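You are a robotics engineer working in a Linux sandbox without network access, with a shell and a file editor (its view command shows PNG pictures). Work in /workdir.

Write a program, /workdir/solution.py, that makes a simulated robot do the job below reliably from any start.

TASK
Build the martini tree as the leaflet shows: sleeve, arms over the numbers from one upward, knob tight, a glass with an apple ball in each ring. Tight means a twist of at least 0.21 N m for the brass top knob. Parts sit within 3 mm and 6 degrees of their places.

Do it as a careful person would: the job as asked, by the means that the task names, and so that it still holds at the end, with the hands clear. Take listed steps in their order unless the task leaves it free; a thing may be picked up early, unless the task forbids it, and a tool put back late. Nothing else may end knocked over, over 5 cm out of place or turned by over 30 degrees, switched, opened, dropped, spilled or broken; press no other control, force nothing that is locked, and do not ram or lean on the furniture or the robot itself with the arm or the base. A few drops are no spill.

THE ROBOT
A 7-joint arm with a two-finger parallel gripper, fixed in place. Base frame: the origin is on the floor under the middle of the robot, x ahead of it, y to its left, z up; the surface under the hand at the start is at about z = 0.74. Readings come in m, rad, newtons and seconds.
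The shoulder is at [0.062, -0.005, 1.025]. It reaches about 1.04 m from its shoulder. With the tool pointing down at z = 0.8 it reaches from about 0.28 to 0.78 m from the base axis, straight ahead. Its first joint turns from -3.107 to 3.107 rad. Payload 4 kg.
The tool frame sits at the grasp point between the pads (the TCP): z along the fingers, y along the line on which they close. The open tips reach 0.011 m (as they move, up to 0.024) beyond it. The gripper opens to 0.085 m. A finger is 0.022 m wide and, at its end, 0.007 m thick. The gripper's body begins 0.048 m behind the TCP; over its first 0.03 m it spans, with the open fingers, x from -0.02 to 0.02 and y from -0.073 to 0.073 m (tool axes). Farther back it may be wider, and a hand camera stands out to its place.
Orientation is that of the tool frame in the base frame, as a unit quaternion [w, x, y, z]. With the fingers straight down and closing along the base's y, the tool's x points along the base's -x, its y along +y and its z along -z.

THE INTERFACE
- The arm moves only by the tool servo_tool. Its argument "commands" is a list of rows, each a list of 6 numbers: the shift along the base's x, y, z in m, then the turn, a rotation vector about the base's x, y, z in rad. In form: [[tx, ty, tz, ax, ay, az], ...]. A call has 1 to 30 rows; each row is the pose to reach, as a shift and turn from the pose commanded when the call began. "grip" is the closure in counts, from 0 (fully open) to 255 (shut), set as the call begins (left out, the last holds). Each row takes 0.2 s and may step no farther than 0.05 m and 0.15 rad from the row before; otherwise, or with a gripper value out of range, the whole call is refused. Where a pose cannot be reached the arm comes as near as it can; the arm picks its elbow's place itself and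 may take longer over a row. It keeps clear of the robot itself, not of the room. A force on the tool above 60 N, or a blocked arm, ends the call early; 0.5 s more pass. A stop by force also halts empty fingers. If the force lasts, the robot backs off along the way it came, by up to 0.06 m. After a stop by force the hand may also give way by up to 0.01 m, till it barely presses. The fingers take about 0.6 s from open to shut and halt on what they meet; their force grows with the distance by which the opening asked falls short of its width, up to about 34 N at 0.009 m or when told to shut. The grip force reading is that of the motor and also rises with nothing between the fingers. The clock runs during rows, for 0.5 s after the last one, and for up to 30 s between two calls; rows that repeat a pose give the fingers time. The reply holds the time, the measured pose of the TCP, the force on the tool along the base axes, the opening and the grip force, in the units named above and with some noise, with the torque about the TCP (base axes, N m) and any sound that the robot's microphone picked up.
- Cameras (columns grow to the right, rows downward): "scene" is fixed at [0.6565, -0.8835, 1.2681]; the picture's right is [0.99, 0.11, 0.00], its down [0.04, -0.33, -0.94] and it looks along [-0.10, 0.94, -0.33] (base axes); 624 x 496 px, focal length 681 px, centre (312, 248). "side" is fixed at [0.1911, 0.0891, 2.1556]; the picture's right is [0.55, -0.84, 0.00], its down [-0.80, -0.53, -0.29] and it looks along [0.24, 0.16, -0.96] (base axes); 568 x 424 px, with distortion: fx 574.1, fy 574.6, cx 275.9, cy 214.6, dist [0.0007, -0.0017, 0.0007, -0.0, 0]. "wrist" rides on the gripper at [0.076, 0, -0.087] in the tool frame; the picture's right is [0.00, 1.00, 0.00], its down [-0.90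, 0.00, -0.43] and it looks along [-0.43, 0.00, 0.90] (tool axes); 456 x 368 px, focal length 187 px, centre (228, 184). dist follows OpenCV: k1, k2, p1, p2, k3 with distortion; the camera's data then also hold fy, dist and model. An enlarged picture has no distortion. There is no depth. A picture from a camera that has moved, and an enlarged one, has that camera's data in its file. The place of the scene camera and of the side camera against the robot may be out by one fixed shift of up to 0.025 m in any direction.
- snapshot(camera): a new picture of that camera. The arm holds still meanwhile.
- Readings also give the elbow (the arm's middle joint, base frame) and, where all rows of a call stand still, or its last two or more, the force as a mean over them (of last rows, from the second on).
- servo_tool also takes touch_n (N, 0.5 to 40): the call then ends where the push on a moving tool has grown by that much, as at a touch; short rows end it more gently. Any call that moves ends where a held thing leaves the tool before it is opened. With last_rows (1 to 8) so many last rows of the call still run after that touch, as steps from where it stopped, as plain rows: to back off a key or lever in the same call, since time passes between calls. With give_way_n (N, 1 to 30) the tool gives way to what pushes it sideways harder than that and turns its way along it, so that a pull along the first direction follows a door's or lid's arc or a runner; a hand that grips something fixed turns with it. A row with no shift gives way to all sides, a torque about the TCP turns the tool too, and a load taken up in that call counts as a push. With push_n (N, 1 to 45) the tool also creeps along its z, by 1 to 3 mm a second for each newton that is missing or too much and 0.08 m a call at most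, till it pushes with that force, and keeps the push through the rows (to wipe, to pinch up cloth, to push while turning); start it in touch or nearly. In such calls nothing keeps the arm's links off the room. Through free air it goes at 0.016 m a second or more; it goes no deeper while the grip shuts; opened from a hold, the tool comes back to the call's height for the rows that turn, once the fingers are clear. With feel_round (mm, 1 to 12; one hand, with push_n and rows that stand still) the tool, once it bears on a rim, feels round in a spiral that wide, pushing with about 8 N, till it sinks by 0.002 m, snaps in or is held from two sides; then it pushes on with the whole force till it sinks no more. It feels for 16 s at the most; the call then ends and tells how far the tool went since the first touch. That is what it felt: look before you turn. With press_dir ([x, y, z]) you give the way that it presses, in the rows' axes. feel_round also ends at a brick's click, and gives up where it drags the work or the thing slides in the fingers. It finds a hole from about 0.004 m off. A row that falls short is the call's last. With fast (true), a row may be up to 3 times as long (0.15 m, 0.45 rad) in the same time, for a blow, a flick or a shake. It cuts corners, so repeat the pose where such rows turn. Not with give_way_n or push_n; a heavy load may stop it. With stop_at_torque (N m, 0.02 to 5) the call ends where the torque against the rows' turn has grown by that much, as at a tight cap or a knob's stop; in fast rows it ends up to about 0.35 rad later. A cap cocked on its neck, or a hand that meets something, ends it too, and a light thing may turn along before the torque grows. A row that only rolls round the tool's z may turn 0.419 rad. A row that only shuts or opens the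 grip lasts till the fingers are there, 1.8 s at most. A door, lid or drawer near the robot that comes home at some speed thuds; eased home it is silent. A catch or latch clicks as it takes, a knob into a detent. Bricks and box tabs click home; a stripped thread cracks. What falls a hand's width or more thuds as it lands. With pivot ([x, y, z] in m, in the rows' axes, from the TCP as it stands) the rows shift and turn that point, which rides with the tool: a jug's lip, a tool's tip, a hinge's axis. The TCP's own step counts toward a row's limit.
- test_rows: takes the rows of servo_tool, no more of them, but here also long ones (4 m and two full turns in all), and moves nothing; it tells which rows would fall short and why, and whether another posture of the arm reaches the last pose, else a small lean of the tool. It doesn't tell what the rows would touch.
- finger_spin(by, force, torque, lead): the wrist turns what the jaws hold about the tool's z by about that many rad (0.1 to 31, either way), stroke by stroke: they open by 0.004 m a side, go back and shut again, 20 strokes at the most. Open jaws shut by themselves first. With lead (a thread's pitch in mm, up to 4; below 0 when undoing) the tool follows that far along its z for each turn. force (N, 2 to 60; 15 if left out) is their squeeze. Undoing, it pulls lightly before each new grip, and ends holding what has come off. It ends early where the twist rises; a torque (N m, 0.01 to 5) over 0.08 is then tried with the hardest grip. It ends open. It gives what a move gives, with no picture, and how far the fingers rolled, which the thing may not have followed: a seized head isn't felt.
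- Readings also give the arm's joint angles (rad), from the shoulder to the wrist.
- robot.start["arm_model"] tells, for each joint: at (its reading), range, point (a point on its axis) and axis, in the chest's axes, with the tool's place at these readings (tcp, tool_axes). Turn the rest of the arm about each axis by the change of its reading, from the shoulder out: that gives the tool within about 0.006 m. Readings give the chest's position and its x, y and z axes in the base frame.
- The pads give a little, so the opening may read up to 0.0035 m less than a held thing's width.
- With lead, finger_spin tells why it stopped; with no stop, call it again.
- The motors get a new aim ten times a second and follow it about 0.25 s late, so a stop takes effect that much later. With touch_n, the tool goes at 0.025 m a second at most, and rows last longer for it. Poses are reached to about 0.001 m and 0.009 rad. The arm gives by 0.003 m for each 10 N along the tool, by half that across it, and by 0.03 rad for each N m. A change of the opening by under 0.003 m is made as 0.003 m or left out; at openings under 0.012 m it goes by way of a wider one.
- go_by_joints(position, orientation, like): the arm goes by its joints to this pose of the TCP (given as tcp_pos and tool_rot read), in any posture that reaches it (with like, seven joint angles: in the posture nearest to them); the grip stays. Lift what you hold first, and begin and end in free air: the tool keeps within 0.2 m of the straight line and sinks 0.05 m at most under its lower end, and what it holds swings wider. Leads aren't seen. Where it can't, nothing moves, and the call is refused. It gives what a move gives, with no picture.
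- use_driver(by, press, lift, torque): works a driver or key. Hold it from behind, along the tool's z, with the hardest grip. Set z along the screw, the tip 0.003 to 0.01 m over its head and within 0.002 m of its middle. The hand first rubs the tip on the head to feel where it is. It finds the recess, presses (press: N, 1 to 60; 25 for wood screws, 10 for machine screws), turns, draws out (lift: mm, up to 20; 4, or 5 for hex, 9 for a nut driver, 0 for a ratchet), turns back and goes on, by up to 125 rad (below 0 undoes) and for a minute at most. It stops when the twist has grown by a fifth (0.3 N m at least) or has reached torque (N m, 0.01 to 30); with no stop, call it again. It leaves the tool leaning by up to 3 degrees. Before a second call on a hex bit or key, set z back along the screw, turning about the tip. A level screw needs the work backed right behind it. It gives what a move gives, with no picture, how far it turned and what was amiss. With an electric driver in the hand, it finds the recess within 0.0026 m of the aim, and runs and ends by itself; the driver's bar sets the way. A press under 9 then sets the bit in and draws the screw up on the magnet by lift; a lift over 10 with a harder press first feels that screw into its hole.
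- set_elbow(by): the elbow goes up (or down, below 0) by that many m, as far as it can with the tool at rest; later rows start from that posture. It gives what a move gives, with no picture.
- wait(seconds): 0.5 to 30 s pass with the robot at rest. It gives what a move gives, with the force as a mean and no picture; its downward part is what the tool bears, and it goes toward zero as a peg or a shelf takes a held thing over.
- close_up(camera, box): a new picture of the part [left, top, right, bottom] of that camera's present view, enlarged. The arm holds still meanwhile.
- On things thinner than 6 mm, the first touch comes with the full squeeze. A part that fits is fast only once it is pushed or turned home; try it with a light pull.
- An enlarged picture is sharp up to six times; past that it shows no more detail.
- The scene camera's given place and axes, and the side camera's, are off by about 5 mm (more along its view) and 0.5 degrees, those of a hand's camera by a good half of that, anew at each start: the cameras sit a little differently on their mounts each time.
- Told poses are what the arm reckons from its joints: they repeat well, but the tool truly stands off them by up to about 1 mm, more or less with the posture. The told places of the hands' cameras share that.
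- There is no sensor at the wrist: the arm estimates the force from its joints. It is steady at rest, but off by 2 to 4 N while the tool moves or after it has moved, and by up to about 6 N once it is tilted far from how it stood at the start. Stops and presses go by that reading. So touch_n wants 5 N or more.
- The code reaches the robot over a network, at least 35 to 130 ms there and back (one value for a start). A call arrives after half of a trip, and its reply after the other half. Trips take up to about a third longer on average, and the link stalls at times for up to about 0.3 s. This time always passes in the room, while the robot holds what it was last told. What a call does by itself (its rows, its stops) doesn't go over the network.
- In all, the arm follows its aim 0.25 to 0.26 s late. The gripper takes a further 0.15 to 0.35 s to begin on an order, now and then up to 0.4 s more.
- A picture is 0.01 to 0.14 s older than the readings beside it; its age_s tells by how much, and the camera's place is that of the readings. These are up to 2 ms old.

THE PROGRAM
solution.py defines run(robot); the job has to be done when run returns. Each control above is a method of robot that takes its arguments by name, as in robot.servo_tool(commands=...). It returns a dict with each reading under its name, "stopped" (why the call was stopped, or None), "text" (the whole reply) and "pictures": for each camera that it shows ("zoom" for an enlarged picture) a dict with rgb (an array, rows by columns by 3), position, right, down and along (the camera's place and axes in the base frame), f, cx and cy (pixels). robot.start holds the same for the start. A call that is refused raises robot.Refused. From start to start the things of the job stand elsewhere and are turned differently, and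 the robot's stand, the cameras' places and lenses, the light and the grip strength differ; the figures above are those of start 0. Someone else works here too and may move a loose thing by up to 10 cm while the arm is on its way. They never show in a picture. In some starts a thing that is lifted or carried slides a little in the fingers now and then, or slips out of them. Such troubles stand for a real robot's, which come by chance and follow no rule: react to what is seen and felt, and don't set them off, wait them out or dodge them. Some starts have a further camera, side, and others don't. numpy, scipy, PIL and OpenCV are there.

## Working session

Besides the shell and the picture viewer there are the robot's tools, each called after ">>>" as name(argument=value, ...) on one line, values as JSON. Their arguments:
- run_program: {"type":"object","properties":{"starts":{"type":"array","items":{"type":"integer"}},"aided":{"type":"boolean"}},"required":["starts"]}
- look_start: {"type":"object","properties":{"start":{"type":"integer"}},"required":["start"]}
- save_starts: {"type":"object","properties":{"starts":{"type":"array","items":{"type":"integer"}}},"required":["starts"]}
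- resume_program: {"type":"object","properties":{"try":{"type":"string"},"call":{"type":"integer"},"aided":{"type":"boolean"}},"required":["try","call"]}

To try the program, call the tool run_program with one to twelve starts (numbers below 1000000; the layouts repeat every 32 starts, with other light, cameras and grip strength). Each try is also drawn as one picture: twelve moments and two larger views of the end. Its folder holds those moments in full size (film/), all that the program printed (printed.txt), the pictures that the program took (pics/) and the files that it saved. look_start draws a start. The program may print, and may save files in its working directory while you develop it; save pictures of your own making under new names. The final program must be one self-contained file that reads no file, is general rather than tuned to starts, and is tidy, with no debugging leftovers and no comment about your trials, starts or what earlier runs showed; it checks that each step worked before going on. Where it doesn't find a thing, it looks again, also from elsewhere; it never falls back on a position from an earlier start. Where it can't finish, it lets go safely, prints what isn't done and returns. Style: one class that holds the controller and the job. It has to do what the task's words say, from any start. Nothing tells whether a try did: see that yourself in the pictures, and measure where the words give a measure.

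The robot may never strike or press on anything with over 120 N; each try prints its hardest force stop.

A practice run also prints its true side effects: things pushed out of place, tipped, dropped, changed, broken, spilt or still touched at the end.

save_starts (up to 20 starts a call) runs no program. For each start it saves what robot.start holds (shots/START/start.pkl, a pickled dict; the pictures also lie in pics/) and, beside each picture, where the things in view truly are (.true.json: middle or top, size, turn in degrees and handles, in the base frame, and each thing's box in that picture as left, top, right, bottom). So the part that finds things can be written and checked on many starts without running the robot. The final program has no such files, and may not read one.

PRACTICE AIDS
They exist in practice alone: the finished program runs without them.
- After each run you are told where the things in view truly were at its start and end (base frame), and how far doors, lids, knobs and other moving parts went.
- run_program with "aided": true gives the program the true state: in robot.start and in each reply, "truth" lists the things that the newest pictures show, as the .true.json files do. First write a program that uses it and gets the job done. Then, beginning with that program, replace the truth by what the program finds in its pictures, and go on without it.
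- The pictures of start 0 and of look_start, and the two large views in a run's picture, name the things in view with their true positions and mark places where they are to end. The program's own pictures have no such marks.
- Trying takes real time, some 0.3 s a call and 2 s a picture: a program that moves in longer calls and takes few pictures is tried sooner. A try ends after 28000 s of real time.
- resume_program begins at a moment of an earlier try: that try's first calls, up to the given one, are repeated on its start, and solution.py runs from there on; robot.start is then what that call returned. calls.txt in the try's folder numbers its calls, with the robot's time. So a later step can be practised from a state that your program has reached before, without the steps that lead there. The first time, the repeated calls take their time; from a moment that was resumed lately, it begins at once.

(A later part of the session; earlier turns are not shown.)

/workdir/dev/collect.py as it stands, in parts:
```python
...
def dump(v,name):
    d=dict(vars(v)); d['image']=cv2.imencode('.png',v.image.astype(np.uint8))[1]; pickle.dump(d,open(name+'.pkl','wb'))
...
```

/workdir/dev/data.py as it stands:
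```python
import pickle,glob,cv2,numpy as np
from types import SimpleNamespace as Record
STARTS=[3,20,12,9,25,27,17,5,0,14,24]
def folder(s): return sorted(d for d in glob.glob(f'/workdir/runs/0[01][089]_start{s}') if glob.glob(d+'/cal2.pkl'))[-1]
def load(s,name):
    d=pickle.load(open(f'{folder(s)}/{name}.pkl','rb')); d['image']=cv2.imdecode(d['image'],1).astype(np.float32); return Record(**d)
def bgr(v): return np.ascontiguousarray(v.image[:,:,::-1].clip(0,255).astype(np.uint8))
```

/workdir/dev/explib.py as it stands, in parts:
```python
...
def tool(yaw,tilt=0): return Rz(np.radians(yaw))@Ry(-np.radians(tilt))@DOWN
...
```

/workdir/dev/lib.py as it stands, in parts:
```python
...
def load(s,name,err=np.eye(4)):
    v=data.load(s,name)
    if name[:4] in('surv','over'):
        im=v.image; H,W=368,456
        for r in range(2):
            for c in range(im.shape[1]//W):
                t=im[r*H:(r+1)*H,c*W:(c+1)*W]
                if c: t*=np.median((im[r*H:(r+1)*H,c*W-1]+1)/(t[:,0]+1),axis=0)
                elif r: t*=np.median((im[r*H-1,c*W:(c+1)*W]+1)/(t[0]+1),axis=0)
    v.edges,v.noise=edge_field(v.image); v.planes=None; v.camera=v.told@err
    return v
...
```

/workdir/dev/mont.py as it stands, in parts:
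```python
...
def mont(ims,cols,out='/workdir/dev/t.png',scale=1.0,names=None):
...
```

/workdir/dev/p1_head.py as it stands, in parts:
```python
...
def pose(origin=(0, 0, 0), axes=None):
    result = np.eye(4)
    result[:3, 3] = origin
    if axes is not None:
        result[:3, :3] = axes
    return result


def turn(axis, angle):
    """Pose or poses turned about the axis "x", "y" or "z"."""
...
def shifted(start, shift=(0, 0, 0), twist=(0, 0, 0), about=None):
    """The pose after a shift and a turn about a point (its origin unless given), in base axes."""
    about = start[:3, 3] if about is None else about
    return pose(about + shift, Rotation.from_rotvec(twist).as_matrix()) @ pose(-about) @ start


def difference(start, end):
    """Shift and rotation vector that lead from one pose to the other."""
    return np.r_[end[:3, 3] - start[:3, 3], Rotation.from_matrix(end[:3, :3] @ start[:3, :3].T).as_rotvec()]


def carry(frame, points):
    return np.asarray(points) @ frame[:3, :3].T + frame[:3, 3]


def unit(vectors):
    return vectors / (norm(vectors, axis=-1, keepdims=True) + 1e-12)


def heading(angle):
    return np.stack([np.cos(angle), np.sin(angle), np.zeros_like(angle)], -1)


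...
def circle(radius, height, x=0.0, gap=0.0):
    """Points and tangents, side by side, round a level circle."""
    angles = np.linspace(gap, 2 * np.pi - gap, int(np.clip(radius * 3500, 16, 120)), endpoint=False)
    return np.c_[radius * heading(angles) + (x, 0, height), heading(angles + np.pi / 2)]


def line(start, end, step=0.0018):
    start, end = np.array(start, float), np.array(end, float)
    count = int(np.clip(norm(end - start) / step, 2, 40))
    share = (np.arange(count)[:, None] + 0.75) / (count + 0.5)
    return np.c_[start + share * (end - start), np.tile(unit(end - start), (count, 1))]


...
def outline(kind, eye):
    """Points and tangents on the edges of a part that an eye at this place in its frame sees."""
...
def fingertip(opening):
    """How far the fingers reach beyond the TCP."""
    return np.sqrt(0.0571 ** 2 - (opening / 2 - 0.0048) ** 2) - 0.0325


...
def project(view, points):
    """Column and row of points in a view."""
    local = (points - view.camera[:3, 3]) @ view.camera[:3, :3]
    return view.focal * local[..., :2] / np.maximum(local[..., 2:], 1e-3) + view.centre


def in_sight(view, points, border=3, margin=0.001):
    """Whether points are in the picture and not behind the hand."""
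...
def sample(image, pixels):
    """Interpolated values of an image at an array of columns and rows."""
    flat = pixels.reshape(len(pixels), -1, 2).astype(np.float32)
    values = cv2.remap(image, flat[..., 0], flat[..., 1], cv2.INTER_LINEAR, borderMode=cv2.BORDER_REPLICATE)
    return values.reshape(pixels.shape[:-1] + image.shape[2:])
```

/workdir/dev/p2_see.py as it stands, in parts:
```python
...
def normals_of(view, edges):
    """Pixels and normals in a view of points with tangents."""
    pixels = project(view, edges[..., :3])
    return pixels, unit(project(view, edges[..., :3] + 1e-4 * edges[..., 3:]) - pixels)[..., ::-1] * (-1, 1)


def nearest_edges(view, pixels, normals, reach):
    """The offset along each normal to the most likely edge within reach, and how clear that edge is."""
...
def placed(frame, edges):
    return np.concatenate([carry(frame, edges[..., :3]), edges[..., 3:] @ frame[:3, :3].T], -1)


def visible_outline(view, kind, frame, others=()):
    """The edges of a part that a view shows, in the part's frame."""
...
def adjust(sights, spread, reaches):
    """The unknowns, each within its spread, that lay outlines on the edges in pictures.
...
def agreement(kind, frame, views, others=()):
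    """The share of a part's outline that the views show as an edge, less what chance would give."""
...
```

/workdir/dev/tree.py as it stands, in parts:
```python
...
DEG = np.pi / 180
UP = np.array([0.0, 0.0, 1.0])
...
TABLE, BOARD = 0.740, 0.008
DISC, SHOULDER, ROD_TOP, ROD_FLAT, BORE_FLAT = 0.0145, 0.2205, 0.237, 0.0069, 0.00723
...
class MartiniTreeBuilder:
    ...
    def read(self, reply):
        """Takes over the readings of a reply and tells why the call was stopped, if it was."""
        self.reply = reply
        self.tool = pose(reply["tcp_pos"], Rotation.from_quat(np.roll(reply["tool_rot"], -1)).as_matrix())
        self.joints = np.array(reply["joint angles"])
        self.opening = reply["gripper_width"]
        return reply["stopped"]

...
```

View /workdir/dev/t.png

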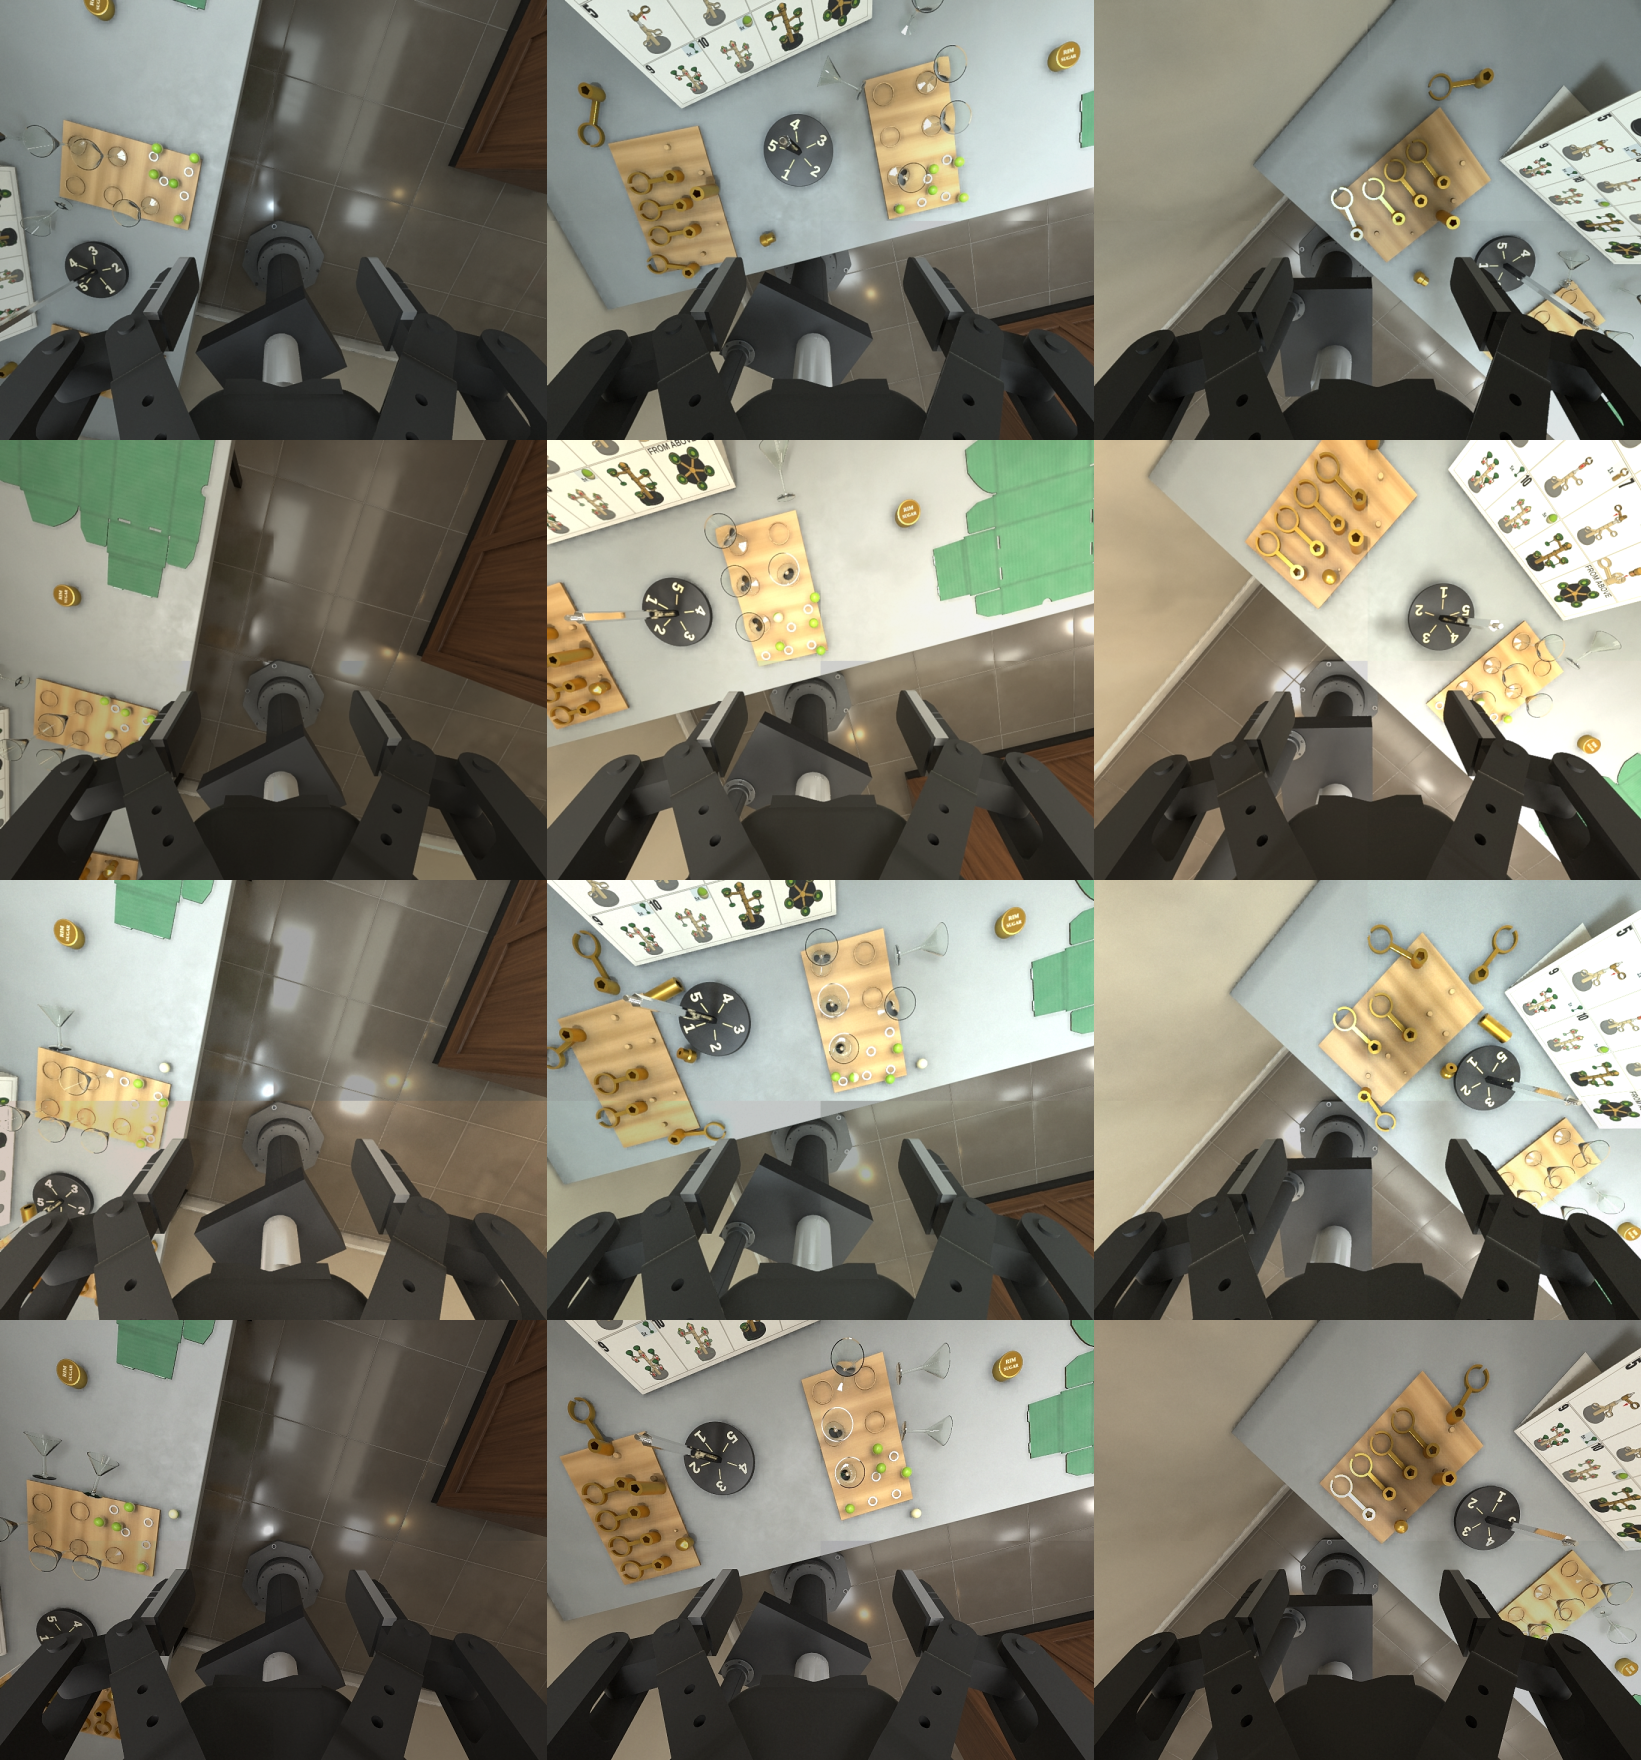

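```bash
cd /workdir/dev; sed -i 's/t\*=np.median((im\[r\*H:(r+1)\*H,c\*W-1\]+1)\/(t\[:,0\]+1),axis=0)/t*=np.median((im[r*H:(r+1)*H,c*W-1]+1)\/(t[:,0]+1))/; s/t\*=np.median((im\[r\*H-1,c\*W:(c+1)\*W\]+1)\/(t\[0\]+1),axis=0)/t*=np.median((im[r*H-1,c*W:(c+1)*W]+1)\/(t[0]+1))/' lib.py; grep -n median lib.py
cat >> p2_see.py <<'EOF'


def grid(centre, half, step, height=TABLE):
    """Rows and columns of points in a level square."""
    across = np.arange(-half, half, step)
    return np.dstack(np.broadcast_arrays(centre[0] + across[None], centre[1] + across[:, None], height))


def colours(views, points):
    """The median colour of points over the views that show them; nan where none does."""
    flat = points.reshape(-1, 3)
    layers = np.full((len(views),) + flat.shape, np.nan, np.float32)
    for layer, view in zip(layers, views):
        seen = in_sight(view, flat, margin=0.003)
        layer[seen] = sample(view.image, project(view, points)).reshape(-1, 3)[seen]
    return np.ma.median(np.ma.masked_invalid(layers), 0).filled(np.nan).reshape(points.shape)


def dark_disc(view):
    """The pose of the base, but for fifths of a turn, from a disc darker than all around it; or None."""
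    points = grid(view.camera[:3, 3], 0.7, 0.004, TABLE + DISC)
    light = np.log(colours([view], points).mean(2) + 10)
    contrasts = []
    for x, y, _ in heading(np.arange(24) * 15 * DEG):
        inner, outer = (np.roll(light, (-round(y * cells), -round(x * cells)), (0, 1)) for cells in (17, 22))
        contrasts.append(np.nan_to_num(outer - inner, nan=-0.3).clip(-0.3, 0.5))
    contrast = cv2.GaussianBlur(np.mean(contrasts, 0), (0, 0), 1) * (norm(points[..., :2], axis=2) > 0.25)
    if contrast.max() < 0.33:
        return None
    centre = points.reshape(-1, 3)[contrast.argmax()]
    angles = np.arange(180) * 2 * DEG
    marks = colours([view], centre + np.linspace(0.025, 0.06, 12)[:, None, None] * heading(angles)).mean(2)
    return pose(centre - DISC * UP) @ turn("z", np.angle(np.nansum(marks * np.exp(5j * angles))) / 5)
EOF
cat > t_base.py <<'EOF'
exec(open('/workdir/dev/lib.py').read())
import pickle
out={}; patches=[]
for s in STARTS:
    t0=time.time()
    V=[load(s,f'over{i}') for i in range(3)]
    T=[t for t in true_things(s) if 'base' in t['name']][0]
    F=[dark_disc(v) for v in V]
    rep=lambda f: None if f is None else (np.round((f[:2,3]-T['centre'][:2])*1000,1).tolist(), round((np.degrees(np.arctan2(f[1,0],f[0,0]))-T['yaw']+90+36)%72-36,1))
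    print(s,[rep(f) for f in F],round(time.time()-t0,1))
    f=[f for f in F if f is not None][0]
    C=[load(s,f'cal{i}') for i in range(3)]
    f0=f
    def frame_of(u,view): return view.told@inv(view.told@shifted(np.eye(4),u[6:9],u[9:12]))@shifted(f0,u[:3],u[3:6])
    sights=[(v,visible_outline(v,'base',f0),partial(frame_of,view=v)) for v in C]
    u=adjust(sights,np.array([.01,.01,.001,.0005,.0005,.1]+[.004]*3+[.01]*3),(0.012,0.008,0.006,0.004,0.003,0.002,0.001,0.0005,0.0005))
    f=shifted(f0,u[:3],u[3:6]); E=shifted(np.eye(4),u[6:9],u[9:12])
    for v in C: v.camera=v.told@E
    print('   ',rep(f),np.round(u[6:]*1000,1),round(agreement('base',f,C),2),round(time.time()-t0,1))
    k=round((T['yaw']-90-np.degrees(np.arctan2(f[1,0],f[0,0])))/72); f=f@turn('z',k*72*DEG)
    out[s]=(f,E)
    y,x=np.meshgrid(np.linspace(0.014,-0.014,57),np.linspace(0.072,0.040,65))
    patches.append([colours(C,carry(f@turn('z',i*72*DEG),np.dstack([x,y,0*x+DISC]))) for i in range(5)])
pickle.dump((out,patches),open('base.pkl','wb'))
mont([np.nan_to_num(p[i]).astype(np.uint8) for i in range(5) for p in patches],len(STARTS),scale=2)
EOF
python3 t_base.py
```

```text
16:                if c: t*=np.median((im[r*H:(r+1)*H,c*W-1]+1)/(t[:,0]+1))
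17:                elif r: t*=np.median((im[r*H-1,c*W:(c+1)*W]+1)/(t[0]+1))
3 [None, ([0.7, -2.0], np.float64(-0.0)), None] 0.9
    ([1.3, -0.9], np.float64(0.2)) [-2.6 -0.1  1.3 -2.4  3.1 -0.6] 0.91 1.1
20 [None, ([5.9, -8.1], np.float64(-0.1)), ([-2.6, 2.0], np.float64(-0.4))] 0.8
    ([0.2, -1.3], np.float64(-0.3)) [-1.   2.  -7.2 -3.1  1.3  5.1] 0.92 1.0
12 [None, ([-1.4, -6.7], np.float64(0.0)), ([-2.9, 0.3], np.float64(2.2))] 0.7
    ([-1.2, -2.2], np.float64(0.7)) [ 0.7 -0.1  0.3 -1.1 -1.4 -2.2] 0.9 0.9
9 [None, ([3.8, -2.5], np.float64(-0.8)), ([-5.7, 6.1], np.float64(2.3))] 0.7
    ([0.3, 1.0], np.float64(0.3)) [ 1.4  2.7 -4.2 -2.4  0.1 -3.8] 0.91 0.9
25 [([-0.2, 1.2], np.float64(0.7)), ([-0.7, 7.5], np.float64(-2.4)), None] 0.8
    ([-1.7, 0.3], np.float64(0.1)) [ 3.6 -1.1  0.6 -5.4  3.1 -4.5] 0.87 1.0
27 [([-2.8, -7.6], np.float64(-0.8)), ([0.7, 1.6], np.float64(-4.0)), None] 0.8
    ([-1.7, 0.3], np.float64(-0.5)) [ 0.7  4.8  0.4 -0.  -6.3  5.6] 0.88 1.0
17 [([-2.5, -1.9], np.float64(1.6)), ([-2.9, 2.8], np.float64(-0.1)), None] 0.8
    ([1.8, 1.6], np.float64(0.8)) [ 1.5 -3.3 -4.3 -2.7  6.9 -4.9] 0.88 1.0
5 [None, ([1.2, -8.6], np.float64(-2.1)), None] 0.8
    ([-1.9, 1.1], np.float64(-0.4)) [-1.9 -4.5 -2.7 -4.8 -3.  -5. ] 0.87 1.0
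0 [None, ([-4.9, 2.8], np.float64(3.5)), ([-3.4, 4.1], np.float64(-3.3))] 0.8
    ([1.3, 1.7], np.float64(0.1)) [ 0.7 -2.7  4.4 -1.9  5.8  3.2] 0.92 1.0
14 [([-1.7, -0.7], np.float64(1.8)), ([2.4, 2.4], np.float64(-4.6)), None] 0.8
    ([0.0, 0.8], np.float64(0.4)) [-0.4 -1.8  2.7 -3.9  2.5 -1.5] 0.91 1.0
24 [None, ([5.0, -5.7], np.float64(0.0)), ([4.0, 2.1], np.float64(3.6))] 0.8
    ([-0.8, 1.6], np.float64(0.5)) [-0.7 -2.4  0.6 -6.8 -3.6 -4.3] 0.91 1.0
```

View /workdir/dev/t.png

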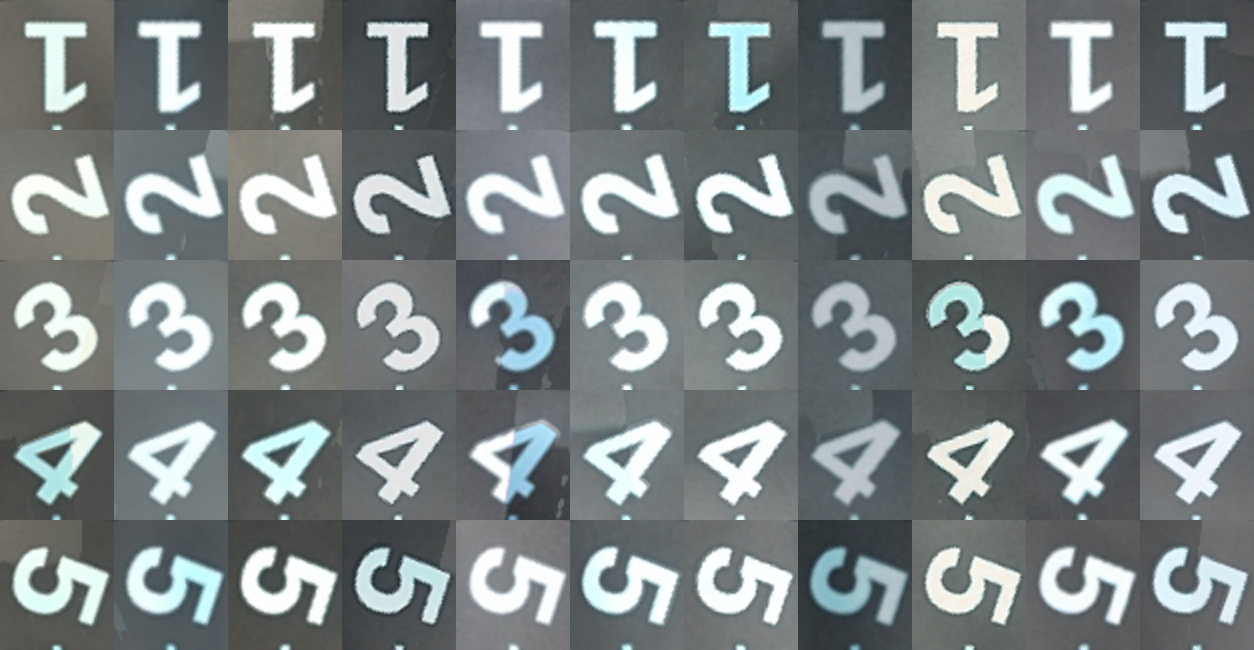

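```bash
cd /workdir/dev; cat > t_fin.py <<'EOF'
exec(open('/workdir/dev/lib.py').read())
import pickle
out,_=pickle.load(open('base.pkl','rb'))
def pads(opening):
    y,tip=opening/2,fingertip(opening)
    return {'far':[((-0.011,s*y,tip-0.034),(-0.011,s*y,tip-0.008)) for s in(-1,1)],
            'near':[((0.011,s*y,tip-0.034),(0.011,s*y,tip-0.008)) for s in(-1,1)],
            'outer':[((0.011,s*(y+0.0075),tip-0.034),(0.011,s*(y+0.0075),tip-0.008)) for s in(-1,1)],
            'tip':[((0.008,s*(y+0.001),tip),(0.008,s*(y+0.006),tip)) for s in(-1,1)],
            'heel':[((0.011,s*(y+0.002),tip-0.0375),(0.011,s*(y+0.007),tip-0.0375)) for s in(-1,1)],
            'low':[((-0.010,s*y,tip-0.0375),(0.002,s*y,tip-0.0375)) for s in(-1,1)],
            'end':[((-0.006,s*y,tip),(0.006,s*y,tip)) for s in(-1,1)]}
ims=[]
for s in STARTS:
    f,E=out[s]; row=[]
    for n in ('fin0_0','fin0_2'):
        v=load(s,n,E); im=bgr(v); r=[]
        for k,L in pads(v.opening).items():
            e=placed(v.tool,line(*L[n=='fin0_2'],0.001)); p,nn=normals_of(v,e)
            o,c=nearest_edges(v,p,nn,10); r.append(np.median(o)/v.focal*np.median((e[:,:3]-v.camera[:3,3])@v.camera[:3,2])*1000)
            for u in p: cv2.circle(im,(int(u[0]),int(u[1])),1,(0,0,255),-1)
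        ims.append(np.clip(im*1.6,0,255).astype(np.uint8)); row+=r
    print(s,np.round(row,1),v.opening, np.round(difference(np.eye(4),inv(v.tool)@v.camera)[:3]*1000,1))
mont(ims[:8],4)
EOF
python3 t_fin.py
```

```text
3 [ 0.7 -1.   1.   0.9  0.2  0.2  1.5 -0.  -0.   0.9  0.6 -0.2  1.1  1.3] 0.0851 [ 76.9  -1.2 -85.1]
20 [ 0.2  0.  -0.6  1.8  0.9 -0.1 -1.7  0.3  0.5  0.  -1.7 -0.8  0.  -0.3] 0.0851 [ 79.   -1.9 -94.2]
12 [ 0.1  0.  -1.1  0.8 -0.2  0.3 -1.7  0.2  0.4 -0.2 -0.9  0.1  0.6  0.1] 0.0851 [ 77.2   0.1 -86.5]
9 [ 0.7 -0.6 -1.2  0.9  0.5 -0.2  1.1  0.8  0.7 -0.1 -0.9 -0.5  0.4  0.6] 0.0853 [ 74.8   2.6 -91.5]
25 [ 1.2 -0.4 -1.2  0.1 -0.7  0.3  0.8  0.1  0.1 -0.4 -0.6  0.2 -0.   0.3] 0.0851 [ 76.9   5.1 -85.9]
27 [ 0.9 -0.5  0.6  0.3 -0.8  0.1  0.6  0.1  0.2  1.2 -0.1  0.9  0.9 -0.5] 0.0851 [ 72.8   2.4 -88. ]
17 [-0.8 -0.3 -0.1 -0.2 -0.7 -0.1 -1.4 -0.4  0.8 -1.2 -0.6 -0.1 -0.5 -0.6] 0.0851 [ 79.8   0.6 -88.9]
5 [ 0.1 -0.2  0.4  1.6  0.9  0.4  0.7  0.2  0.2 -0.4 -1.5 -0.7  0.  -0.8] 0.085 [ 82.   -0.7 -87.2]
0 [ 0.4 -0.9  1.2 -0.7 -0.9 -0.5 -0.3  0.   1.2 -0.9  0.3  0.7  0.7  0.5] 0.0851 [ 75.3   0.8 -80.7]
14 [ 0.5 -1.1  0.8  1.2  0.7 -0.6  1.   0.   0.2  0.1 -1.6 -1.  -0.1  1.7] 0.0851 [ 77.    0.6 -83.5]
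24 [ 0.2 -0.   0.7  0.7  0.1  0.1  0.3  1.3  1.3  0.7 -1.1 -0.4  1.2  1.1] 0.0853 [ 78.2   0.3 -85.2]
```

View /workdir/dev/t.png

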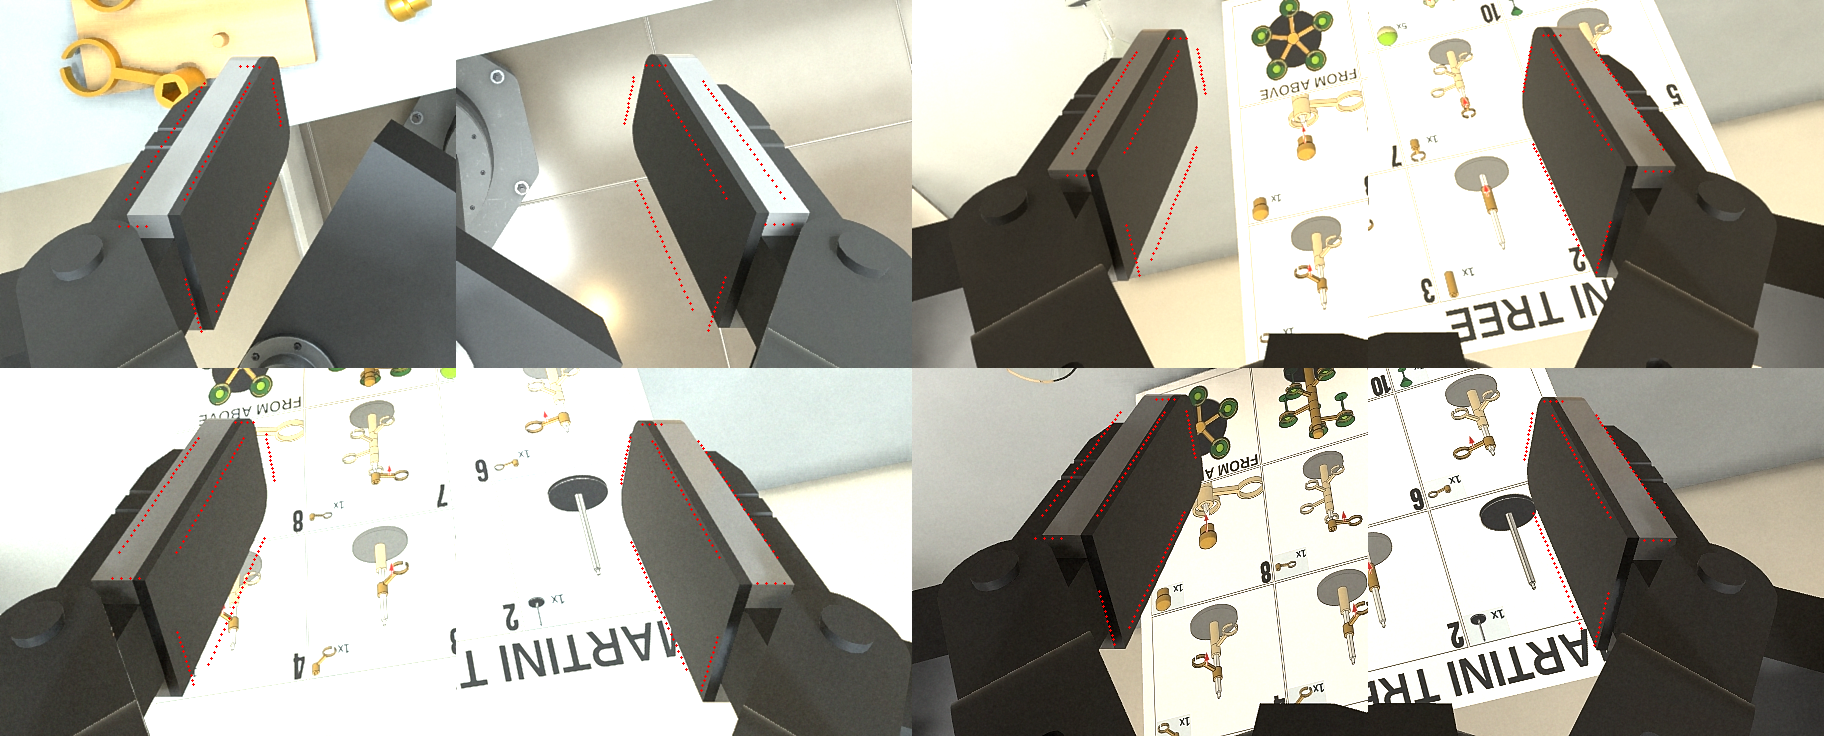

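```bash
cd /workdir/dev; cat > t_fin.py <<'EOF'
exec(open('/workdir/dev/lib.py').read())
import pickle
out,_=pickle.load(open('base.pkl','rb'))
def pads(opening,g):
    y,tip=opening/2+g[0],0.0108+g[1]; heel=tip-0.0375+g[2]; t=0.0075+g[3]; xf=-0.011+g[4]
    return {'far':[((xf,s*y,tip-0.034),(xf,s*y,tip-0.008)) for s in(-1,1)],
            'end':[((-0.005,s*y,tip),(0.005,s*y,tip)) for s in(-1,1)],
            'tip':[((0.0095+g[5],s*(y+0.002),tip),(0.0095+g[5],s*(y+0.006),tip)) for s in(-1,1)],
            'outer':[((0.011,s*(y+t),tip-0.034),(0.011,s*(y+t),tip-0.004)) for s in(-1,1)],
            'heel':[((0.011,s*(y+0.002),heel),(0.011,s*(y+0.007),heel)) for s in(-1,1)]}
g=np.zeros(6); D={s:([load(s,f'cal{i}') for i in range(3)],[load(s,n) for n in ('fin0_0','fin0_2')]) for s in STARTS}
for it in range(6):
  R=[];ims=[]
  for s in STARTS:
    f0,E0=out[s]; C,F=D[s]
    def frame_of(u,view,base): return inv(view.told@E0@shifted(np.eye(4),u[6:9],u[9:12])@inv(view.told))@(shifted(f0,u[:3],u[3:6]) if base else view.tool)
    for v in C+F: v.camera=v.told@E0; 
    for v in C+F: v.camera=v.told
    sights=[(v,outline('base',carry(inv(f0),v.camera[:3,3])),partial(frame_of,view=v,base=True)) for v in C]
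    keys=['far','end','tip']+(['outer','heel'] if it>2 else [])
    sights+=[(v,np.vstack([line(*pads(v.opening,g)[k][i],0.0004) for k in keys]),partial(frame_of,view=v,base=False)) for i,v in enumerate(F)]
    u=adjust(sights,np.array([.01,.01,.002,.0005,.0005,.1]+[.01]*3+[.02]*3),(0.003,0.003,0.002,0.002,0.001,0.0005,0.0003,0.0003) if it<3 else (0.0007,0.0005,0.0003,0.0003))
    f=shifted(f0,u[:3],u[3:6]); E=E0@shifted(np.eye(4),u[6:9],u[9:12]); out[s]=(f,E); row=[]
    for v in C+F: v.camera=v.told@E
    for i,v in enumerate(F):
        im=bgr(v)
        for k,L in pads(v.opening,g).items():
            e=placed(v.tool,line(*L[i],0.001)); p,nn=normals_of(v,e)
            o,c=nearest_edges(v,p,nn,7); row.append(np.median(o)/v.focal*np.median((e[:,:3]-v.camera[:3,3])@v.camera[:3,2])*1000*(1-2*i))
            for q in p: cv2.circle(im,(int(q[0]),int(q[1])),1,(0,0,255),-1)
        ims.append(np.clip(im*1.6,0,255).astype(np.uint8))
    T=[t for t in true_things(s) if 'base' in t['name']][0]
    R.append(np.r_[row,difference(np.eye(4),E)*1000,(f[:3,3]-[*T['centre'][:2],TABLE])*1000])
  R=np.array(R); m=np.median(R[:,:10].reshape(-1,5),0)
  print(it,'med',m,'g',g*1000)
  if it>=1: g[3]+=0.001*m[3]*SG if (SG:=-1.0) else 0; g[2]+=0.001*m[4]*1.2
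np.set_printoptions(precision=2); print(R); print(R.mean(0)); print(R.std(0))
mont(ims[:8],4); pickle.dump(out,open('cal.pkl','wb'))
EOF
python3 t_fin.py
```

```text
0 med [-0.004  0.002 -0.394  0.347  0.166] g [0. 0. 0. 0. 0. 0.]
1 med [ 0.002  0.005 -0.269  0.308  0.168] g [0. 0. 0. 0. 0. 0.]
2 med [-0.001  0.009 -0.349  0.137  0.008] g [ 0.     0.     0.201 -0.308  0.     0.   ]
3 med [-0.035  0.029 -0.182  0.007  0.018] g [ 0.     0.     0.211 -0.445  0.     0.   ]
4 med [-0.053  0.034 -0.172 -0.005  0.014] g [ 0.     0.     0.233 -0.451  0.     0.   ]
5 med [-0.044  0.013 -0.183  0.003  0.009] g [ 0.     0.     0.25  -0.446  0.     0.   ]
[[ -0.32  -0.04  -0.29   0.03   0.03  -0.26  -0.7   -1.04   0.01  -0.76  -3.34   1.31   1.13   0.24   1.33   9.16   1.23  -0.96  -0.5 ]
 [  0.05  -0.26  -0.09   0.17   0.06  -0.01   0.2   -0.2   -0.06  -0.02  -1.26   2.41  -7.09  -2.23   2.04   4.81   0.16  -1.39   0.09]
 [  0.08   0.39  -0.15  -0.     0.02  -0.01   0.22  -0.16  -0.02  -0.01   0.64  -0.44   1.04  -0.96  -1.78  -0.44  -1.23  -2.19  -0.49]
 [ -0.05   0.02  -0.57   0.2    0.03  -0.35   0.01   0.    -0.     0.43  -0.51   2.25  -4.47  -3.18   7.09 -10.96   0.36   1.04  -2.07]
 [  0.05   0.25  -0.29  -0.05  -0.03   0.1    0.01  -0.07   0.11   0.11   3.02  -2.37   0.7   -7.49   3.46  -1.21  -1.74   0.35  -0.59]
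 [  0.02   0.24  -0.02  -0.05  -0.04  -0.08  -0.34  -0.03  -0.01   0.01  -0.37   3.32   0.84  -2.39  -2.78   3.21  -1.63   0.27  -0.07]
 [ -0.48   0.02  -0.04  -0.03   0.57  -0.02  -0.02  -0.82   0.24   0.     5.1   -3.92  -3.06  -2.44  -8.22  15.38   1.8    1.7   -1.17]
 [  0.06   0.47   0.04  -0.12  -0.11  -0.19   0.    -0.24   0.01   0.01  -6.73  -4.77  -0.23  -2.69  18.84 -35.77  -1.98   1.09  -2.49]
 [ -0.04  -0.    -0.86   0.28  -0.02  -0.33  -0.33  -0.75   0.03   0.01   1.1   -4.01   4.96  -3.73   3.86   6.56   1.36   1.86  -1.32]
 [  0.01   0.22  -0.24  -0.01  -0.02  -0.24   0.08  -0.16   0.01   0.08  -0.69  -1.86   2.24  -4.61   2.27   0.81   0.03   0.85  -0.12]
 [ -0.07  -0.    -0.65   0.15  -0.    -0.41   0.03  -0.    -0.05   0.45  -2.12  -2.18   2.17  -4.45   0.78  -7.85  -0.78   1.75  -1.46]]
[-0.06  0.12 -0.29  0.05  0.04 -0.16 -0.08 -0.31  0.02  0.03 -0.47 -0.93 -0.16 -3.09  2.45 -1.48 -0.22  0.4  -0.93]
[ 0.17  0.2   0.28  0.12  0.17  0.16  0.26  0.35  0.08  0.3   2.98  2.73  3.27  1.94  6.44 12.92  1.28  1.3   0.81]
```

View /workdir/dev/t.png

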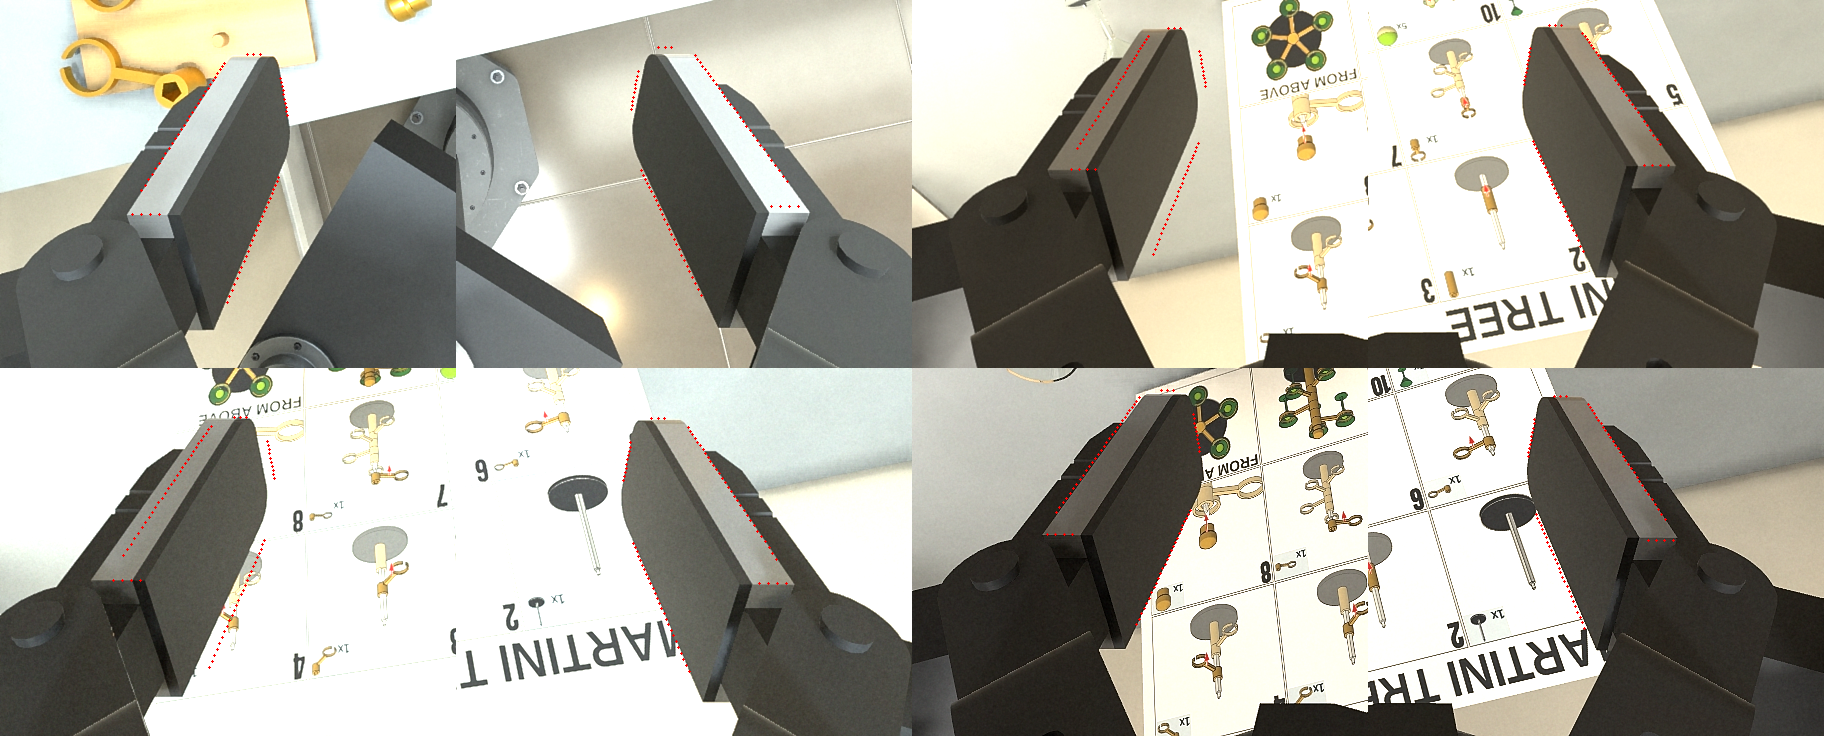

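```bash
cd /workdir/dev; cat > t_fin2.py <<'EOF'
exec(open('/workdir/dev/lib.py').read())
import pickle
out,_=pickle.load(open('base.pkl','rb'))
def pads(opening,s):
    y,tip=opening/2,fingertip(opening); heel=tip-0.03725; t=0.00705
    return {'far':((-0.011,s*y,tip-0.034),(-0.011,s*y,tip-0.008)),'end':((-0.005,s*y,tip),(0.005,s*y,tip)),
            'tip':((0.0075,s*(y+0.002),tip),(0.0075,s*(y+0.006),tip)),
            'outer':((0.011,s*(y+t),tip-0.034),(0.011,s*(y+t),tip-0.004)),'heel':((0.011,s*(y+0.002),heel),(0.011,s*(y+0.007),heel))}
for s in STARTS:
    f0,E0=out[s]; row=[]
    for n,sd in (('fin0_0',-1),('fin0_2',1),('fin1_0',-1),('fin1_2',1),('fin2_1',-1),('fin2_1',1)):
        v=load(s,n,E0); P=pads(v.opening,sd); u=np.zeros(3)
        for keys,re in ((['far','end','tip'],(0.003,0.003,0.002,0.002,0.001,0.0005)),(list(P),(0.001,0.0007,0.0005,0.0003))):
            e=np.vstack([line(*P[k],0.0004) for k in keys]); u0=u
            u=u0+adjust([(v,e,lambda w:v.tool@pose(u0+w))],np.full(3,0.01),re)
        row.append(np.round(u*1000,1))
    print(s,*row)
EOF
python3 t_fin2.py
```

```text
3 [ 4.7  2.9 -2.7] [ 4.7 -0.  -2.7] [ 5.4  2.5 -4.3] [ 5.5  0.1 -4.3] [ 5.3  1.9 -4.7] [ 5.9  0.7 -5.3]
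20 [ 5.9  0.5 -5.1] [ 5.4 -2.4 -4.7] [ 6.4  0.  -6.7] [ 6.6 -2.3 -6.8] [ 6.6 -0.6 -7.5] [ 6.7 -1.6 -7.5]
12 [ 4.3  0.4 -4.4] [ 4.8 -2.1 -4.6] [ 5.5  0.3 -6.4] [ 5.7 -1.8 -6.4] [ 5.8 -0.2 -7.2] [ 5.9 -1.3 -7.2]
9 [-1.7 -0.   5. ] [ 3.8 -1.  -3.6] [ 4.4  2.  -5.4] [ 4.6 -0.9 -5.6] [ 4.9  1.2 -6.5] [ 4.8 -0.  -6.4]
25 [ 5.4  4.1 -6.7] [ 4.4  0.7 -4.5] [ 4.1  2.7 -5.6] [ 5.   1.1 -6.1] [ 4.5  2.4 -6.4] [ 4.9  1.6 -6.6]
27 [ 6.5  4.5 -8.6] [ 4.4 -0.  -5.8] [ 3.5  2.5 -5.6] [ 4.9  0.5 -7.3] [ 5.4  2.4 -8.3] [ 5.   1.2 -7.9]
17 [ 5.8  1.9 -7.5] [ 3.8 -2.2 -3.6] [ 3.7  0.2 -5.1] [ 4.2 -1.8 -5. ] [ 4.  -0.3 -5.8] [ 4.4 -1.2 -5.8]
5 [ 5.1  2.3 -3.6] [ 5.1  0.2 -3.8] [ 6.5  2.4 -5.8] [ 5.8  0.2 -5.2] [ 6.1  1.7 -5.9] [ 6.   0.8 -5.9]
0 [ 3.1  2.  -4.7] [ 2.  -0.9 -2.7] [ 2.3  0.9 -4. ] [ 2.7 -0.6 -4.1] [ 2.8  0.6 -5. ] [ 2.9 -0.3 -4.9]
14 [ 6.3  3.6 -5.9] [ 4.5  0.2 -3.1] [ 6.6  2.9 -7.1] [ 5.1  0.4 -4.6] [ 5.4  1.8 -5.6] [ 5.5  1.  -5.5]
24 [ 6.1  3.1 -6.4] [ 4.4 -0.7 -3.7] [ 4.4  1.8 -4.9] [ 5.   0.  -5.1] [-1.   0.5  4. ] [ 5.2  0.4 -5.7]
```

```bash
cd /workdir/dev; cat > t_fin3.py <<'EOF'
exec(open('/workdir/dev/t_fin2.py').read().split('for s in STARTS')[0])
from scipy.optimize import least_squares
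obs=[];ims=[]
for si,s in enumerate(STARTS):
    f0,E0=out[s]
    for n,sd in (('fin0_0',-1),('fin0_2',1),('fin1_0',-1),('fin1_2',1),('fin2_1',-1),('fin2_1',1)):
        v=load(s,n,E0); P=pads(v.opening,sd); u=np.array([0.0045,-sd*v.opening*0.016,-0.004-(0.085-v.opening)*0.04])
        for keys,re in ((['far','end','tip'],(0.003,0.003,0.002,0.002,0.001,0.0005)),(list(P),(0.001,0.0007,0.0005,0.0003))):
            e=np.vstack([line(*P[k],0.0004) for k in keys]); u0=u
            u=u0+adjust([(v,e,lambda w:v.tool@pose(u0+w))],np.full(3,0.003),re)
        im=bgr(v)
        for k in P:
            p,nn=normals_of(v,placed(v.tool@pose(u),line(*P[k],0.001))); o,c=nearest_edges(v,p,nn,3); q=p+o[:,None]*nn
            rays=np.c_[(q-v.centre)/v.focal,np.ones(len(q))]; cam=inv(v.tool)@v.camera
            obs.append((si,int(n[3]),sd,v.opening,k,unit(rays@cam[:3,:3].T),cam[:3,3]))
            for w in q: cv2.circle(im,(int(w[0]),int(w[1])),1,(0,0,255),-1)
        if s in (20,25) and n!='fin1_2': ims.append(np.clip(im*1.6,0,255).astype(np.uint8))
def res(x):
    xn,xf,xt,t,dw,L=x[:6]; tips=x[6:9]; M=x[9:].reshape(-1,3); R=[]
    for si,j,sd,op,k,rays,c in obs:
        y=sd*(op/2+dw); tip=tips[j]
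        a,d={'far':((xf,y,0),2),'end':((0,y,tip),0),'tip':((xt,0,tip),1),'outer':((xn,y+sd*t,0),2),'heel':((xn,0,tip-L),1)}[k]
        n=unit(np.cross(rays,np.eye(3)[d])); R.append(n@(np.array(a)-c-M[si]))
    return np.r_[np.concatenate(R)*1e4,M.mean(0)*1e5]
x0=np.r_[0.011,-0.011,0.0075,0.007,0,0.0373,0.0108,0.0196,0.0238,np.zeros(3*len(STARTS))]
r=least_squares(res,x0,loss='soft_l1',f_scale=0.5,x_scale=1e-3)
print('xn xf xt t dw L tips',r.x[:9]*1000,'med',np.median(abs(r.fun))/10); print(r.x[9:].reshape(-1,3).T*1000)
print([fingertip(o)*1000 for o in (0.085,0.056,0.028)],sorted({round(o[3],4) for o in obs}))
mont(ims,5,scale=0.85)
EOF
python3 t_fin3.py
```

```text
xn xf xt t dw L tips [12.805 -9.857  9.831  7.55   0.122 38.093  9.405 18.242 22.148] med 0.0970094718995053
[[-0.316 -1.34  -0.609  1.167 -0.065  0.203  0.85  -1.04   1.764 -0.594 -0.02 ]
 [-1.456  1.064  0.779 -0.536 -1.922 -1.708  0.785 -1.294 -0.155 -1.409 -0.902]
 [-1.426  0.642  0.874 -1.468  0.941  1.222 -0.15   0.047 -0.36  -0.238 -0.085]]
[np.float64(10.384962399423866), np.float64(19.674419019285683), np.float64(23.853970578833213)] [0.0279, 0.028, 0.0281, 0.0559, 0.056, 0.0561, 0.0562, 0.085, 0.0851, 0.0853]
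```

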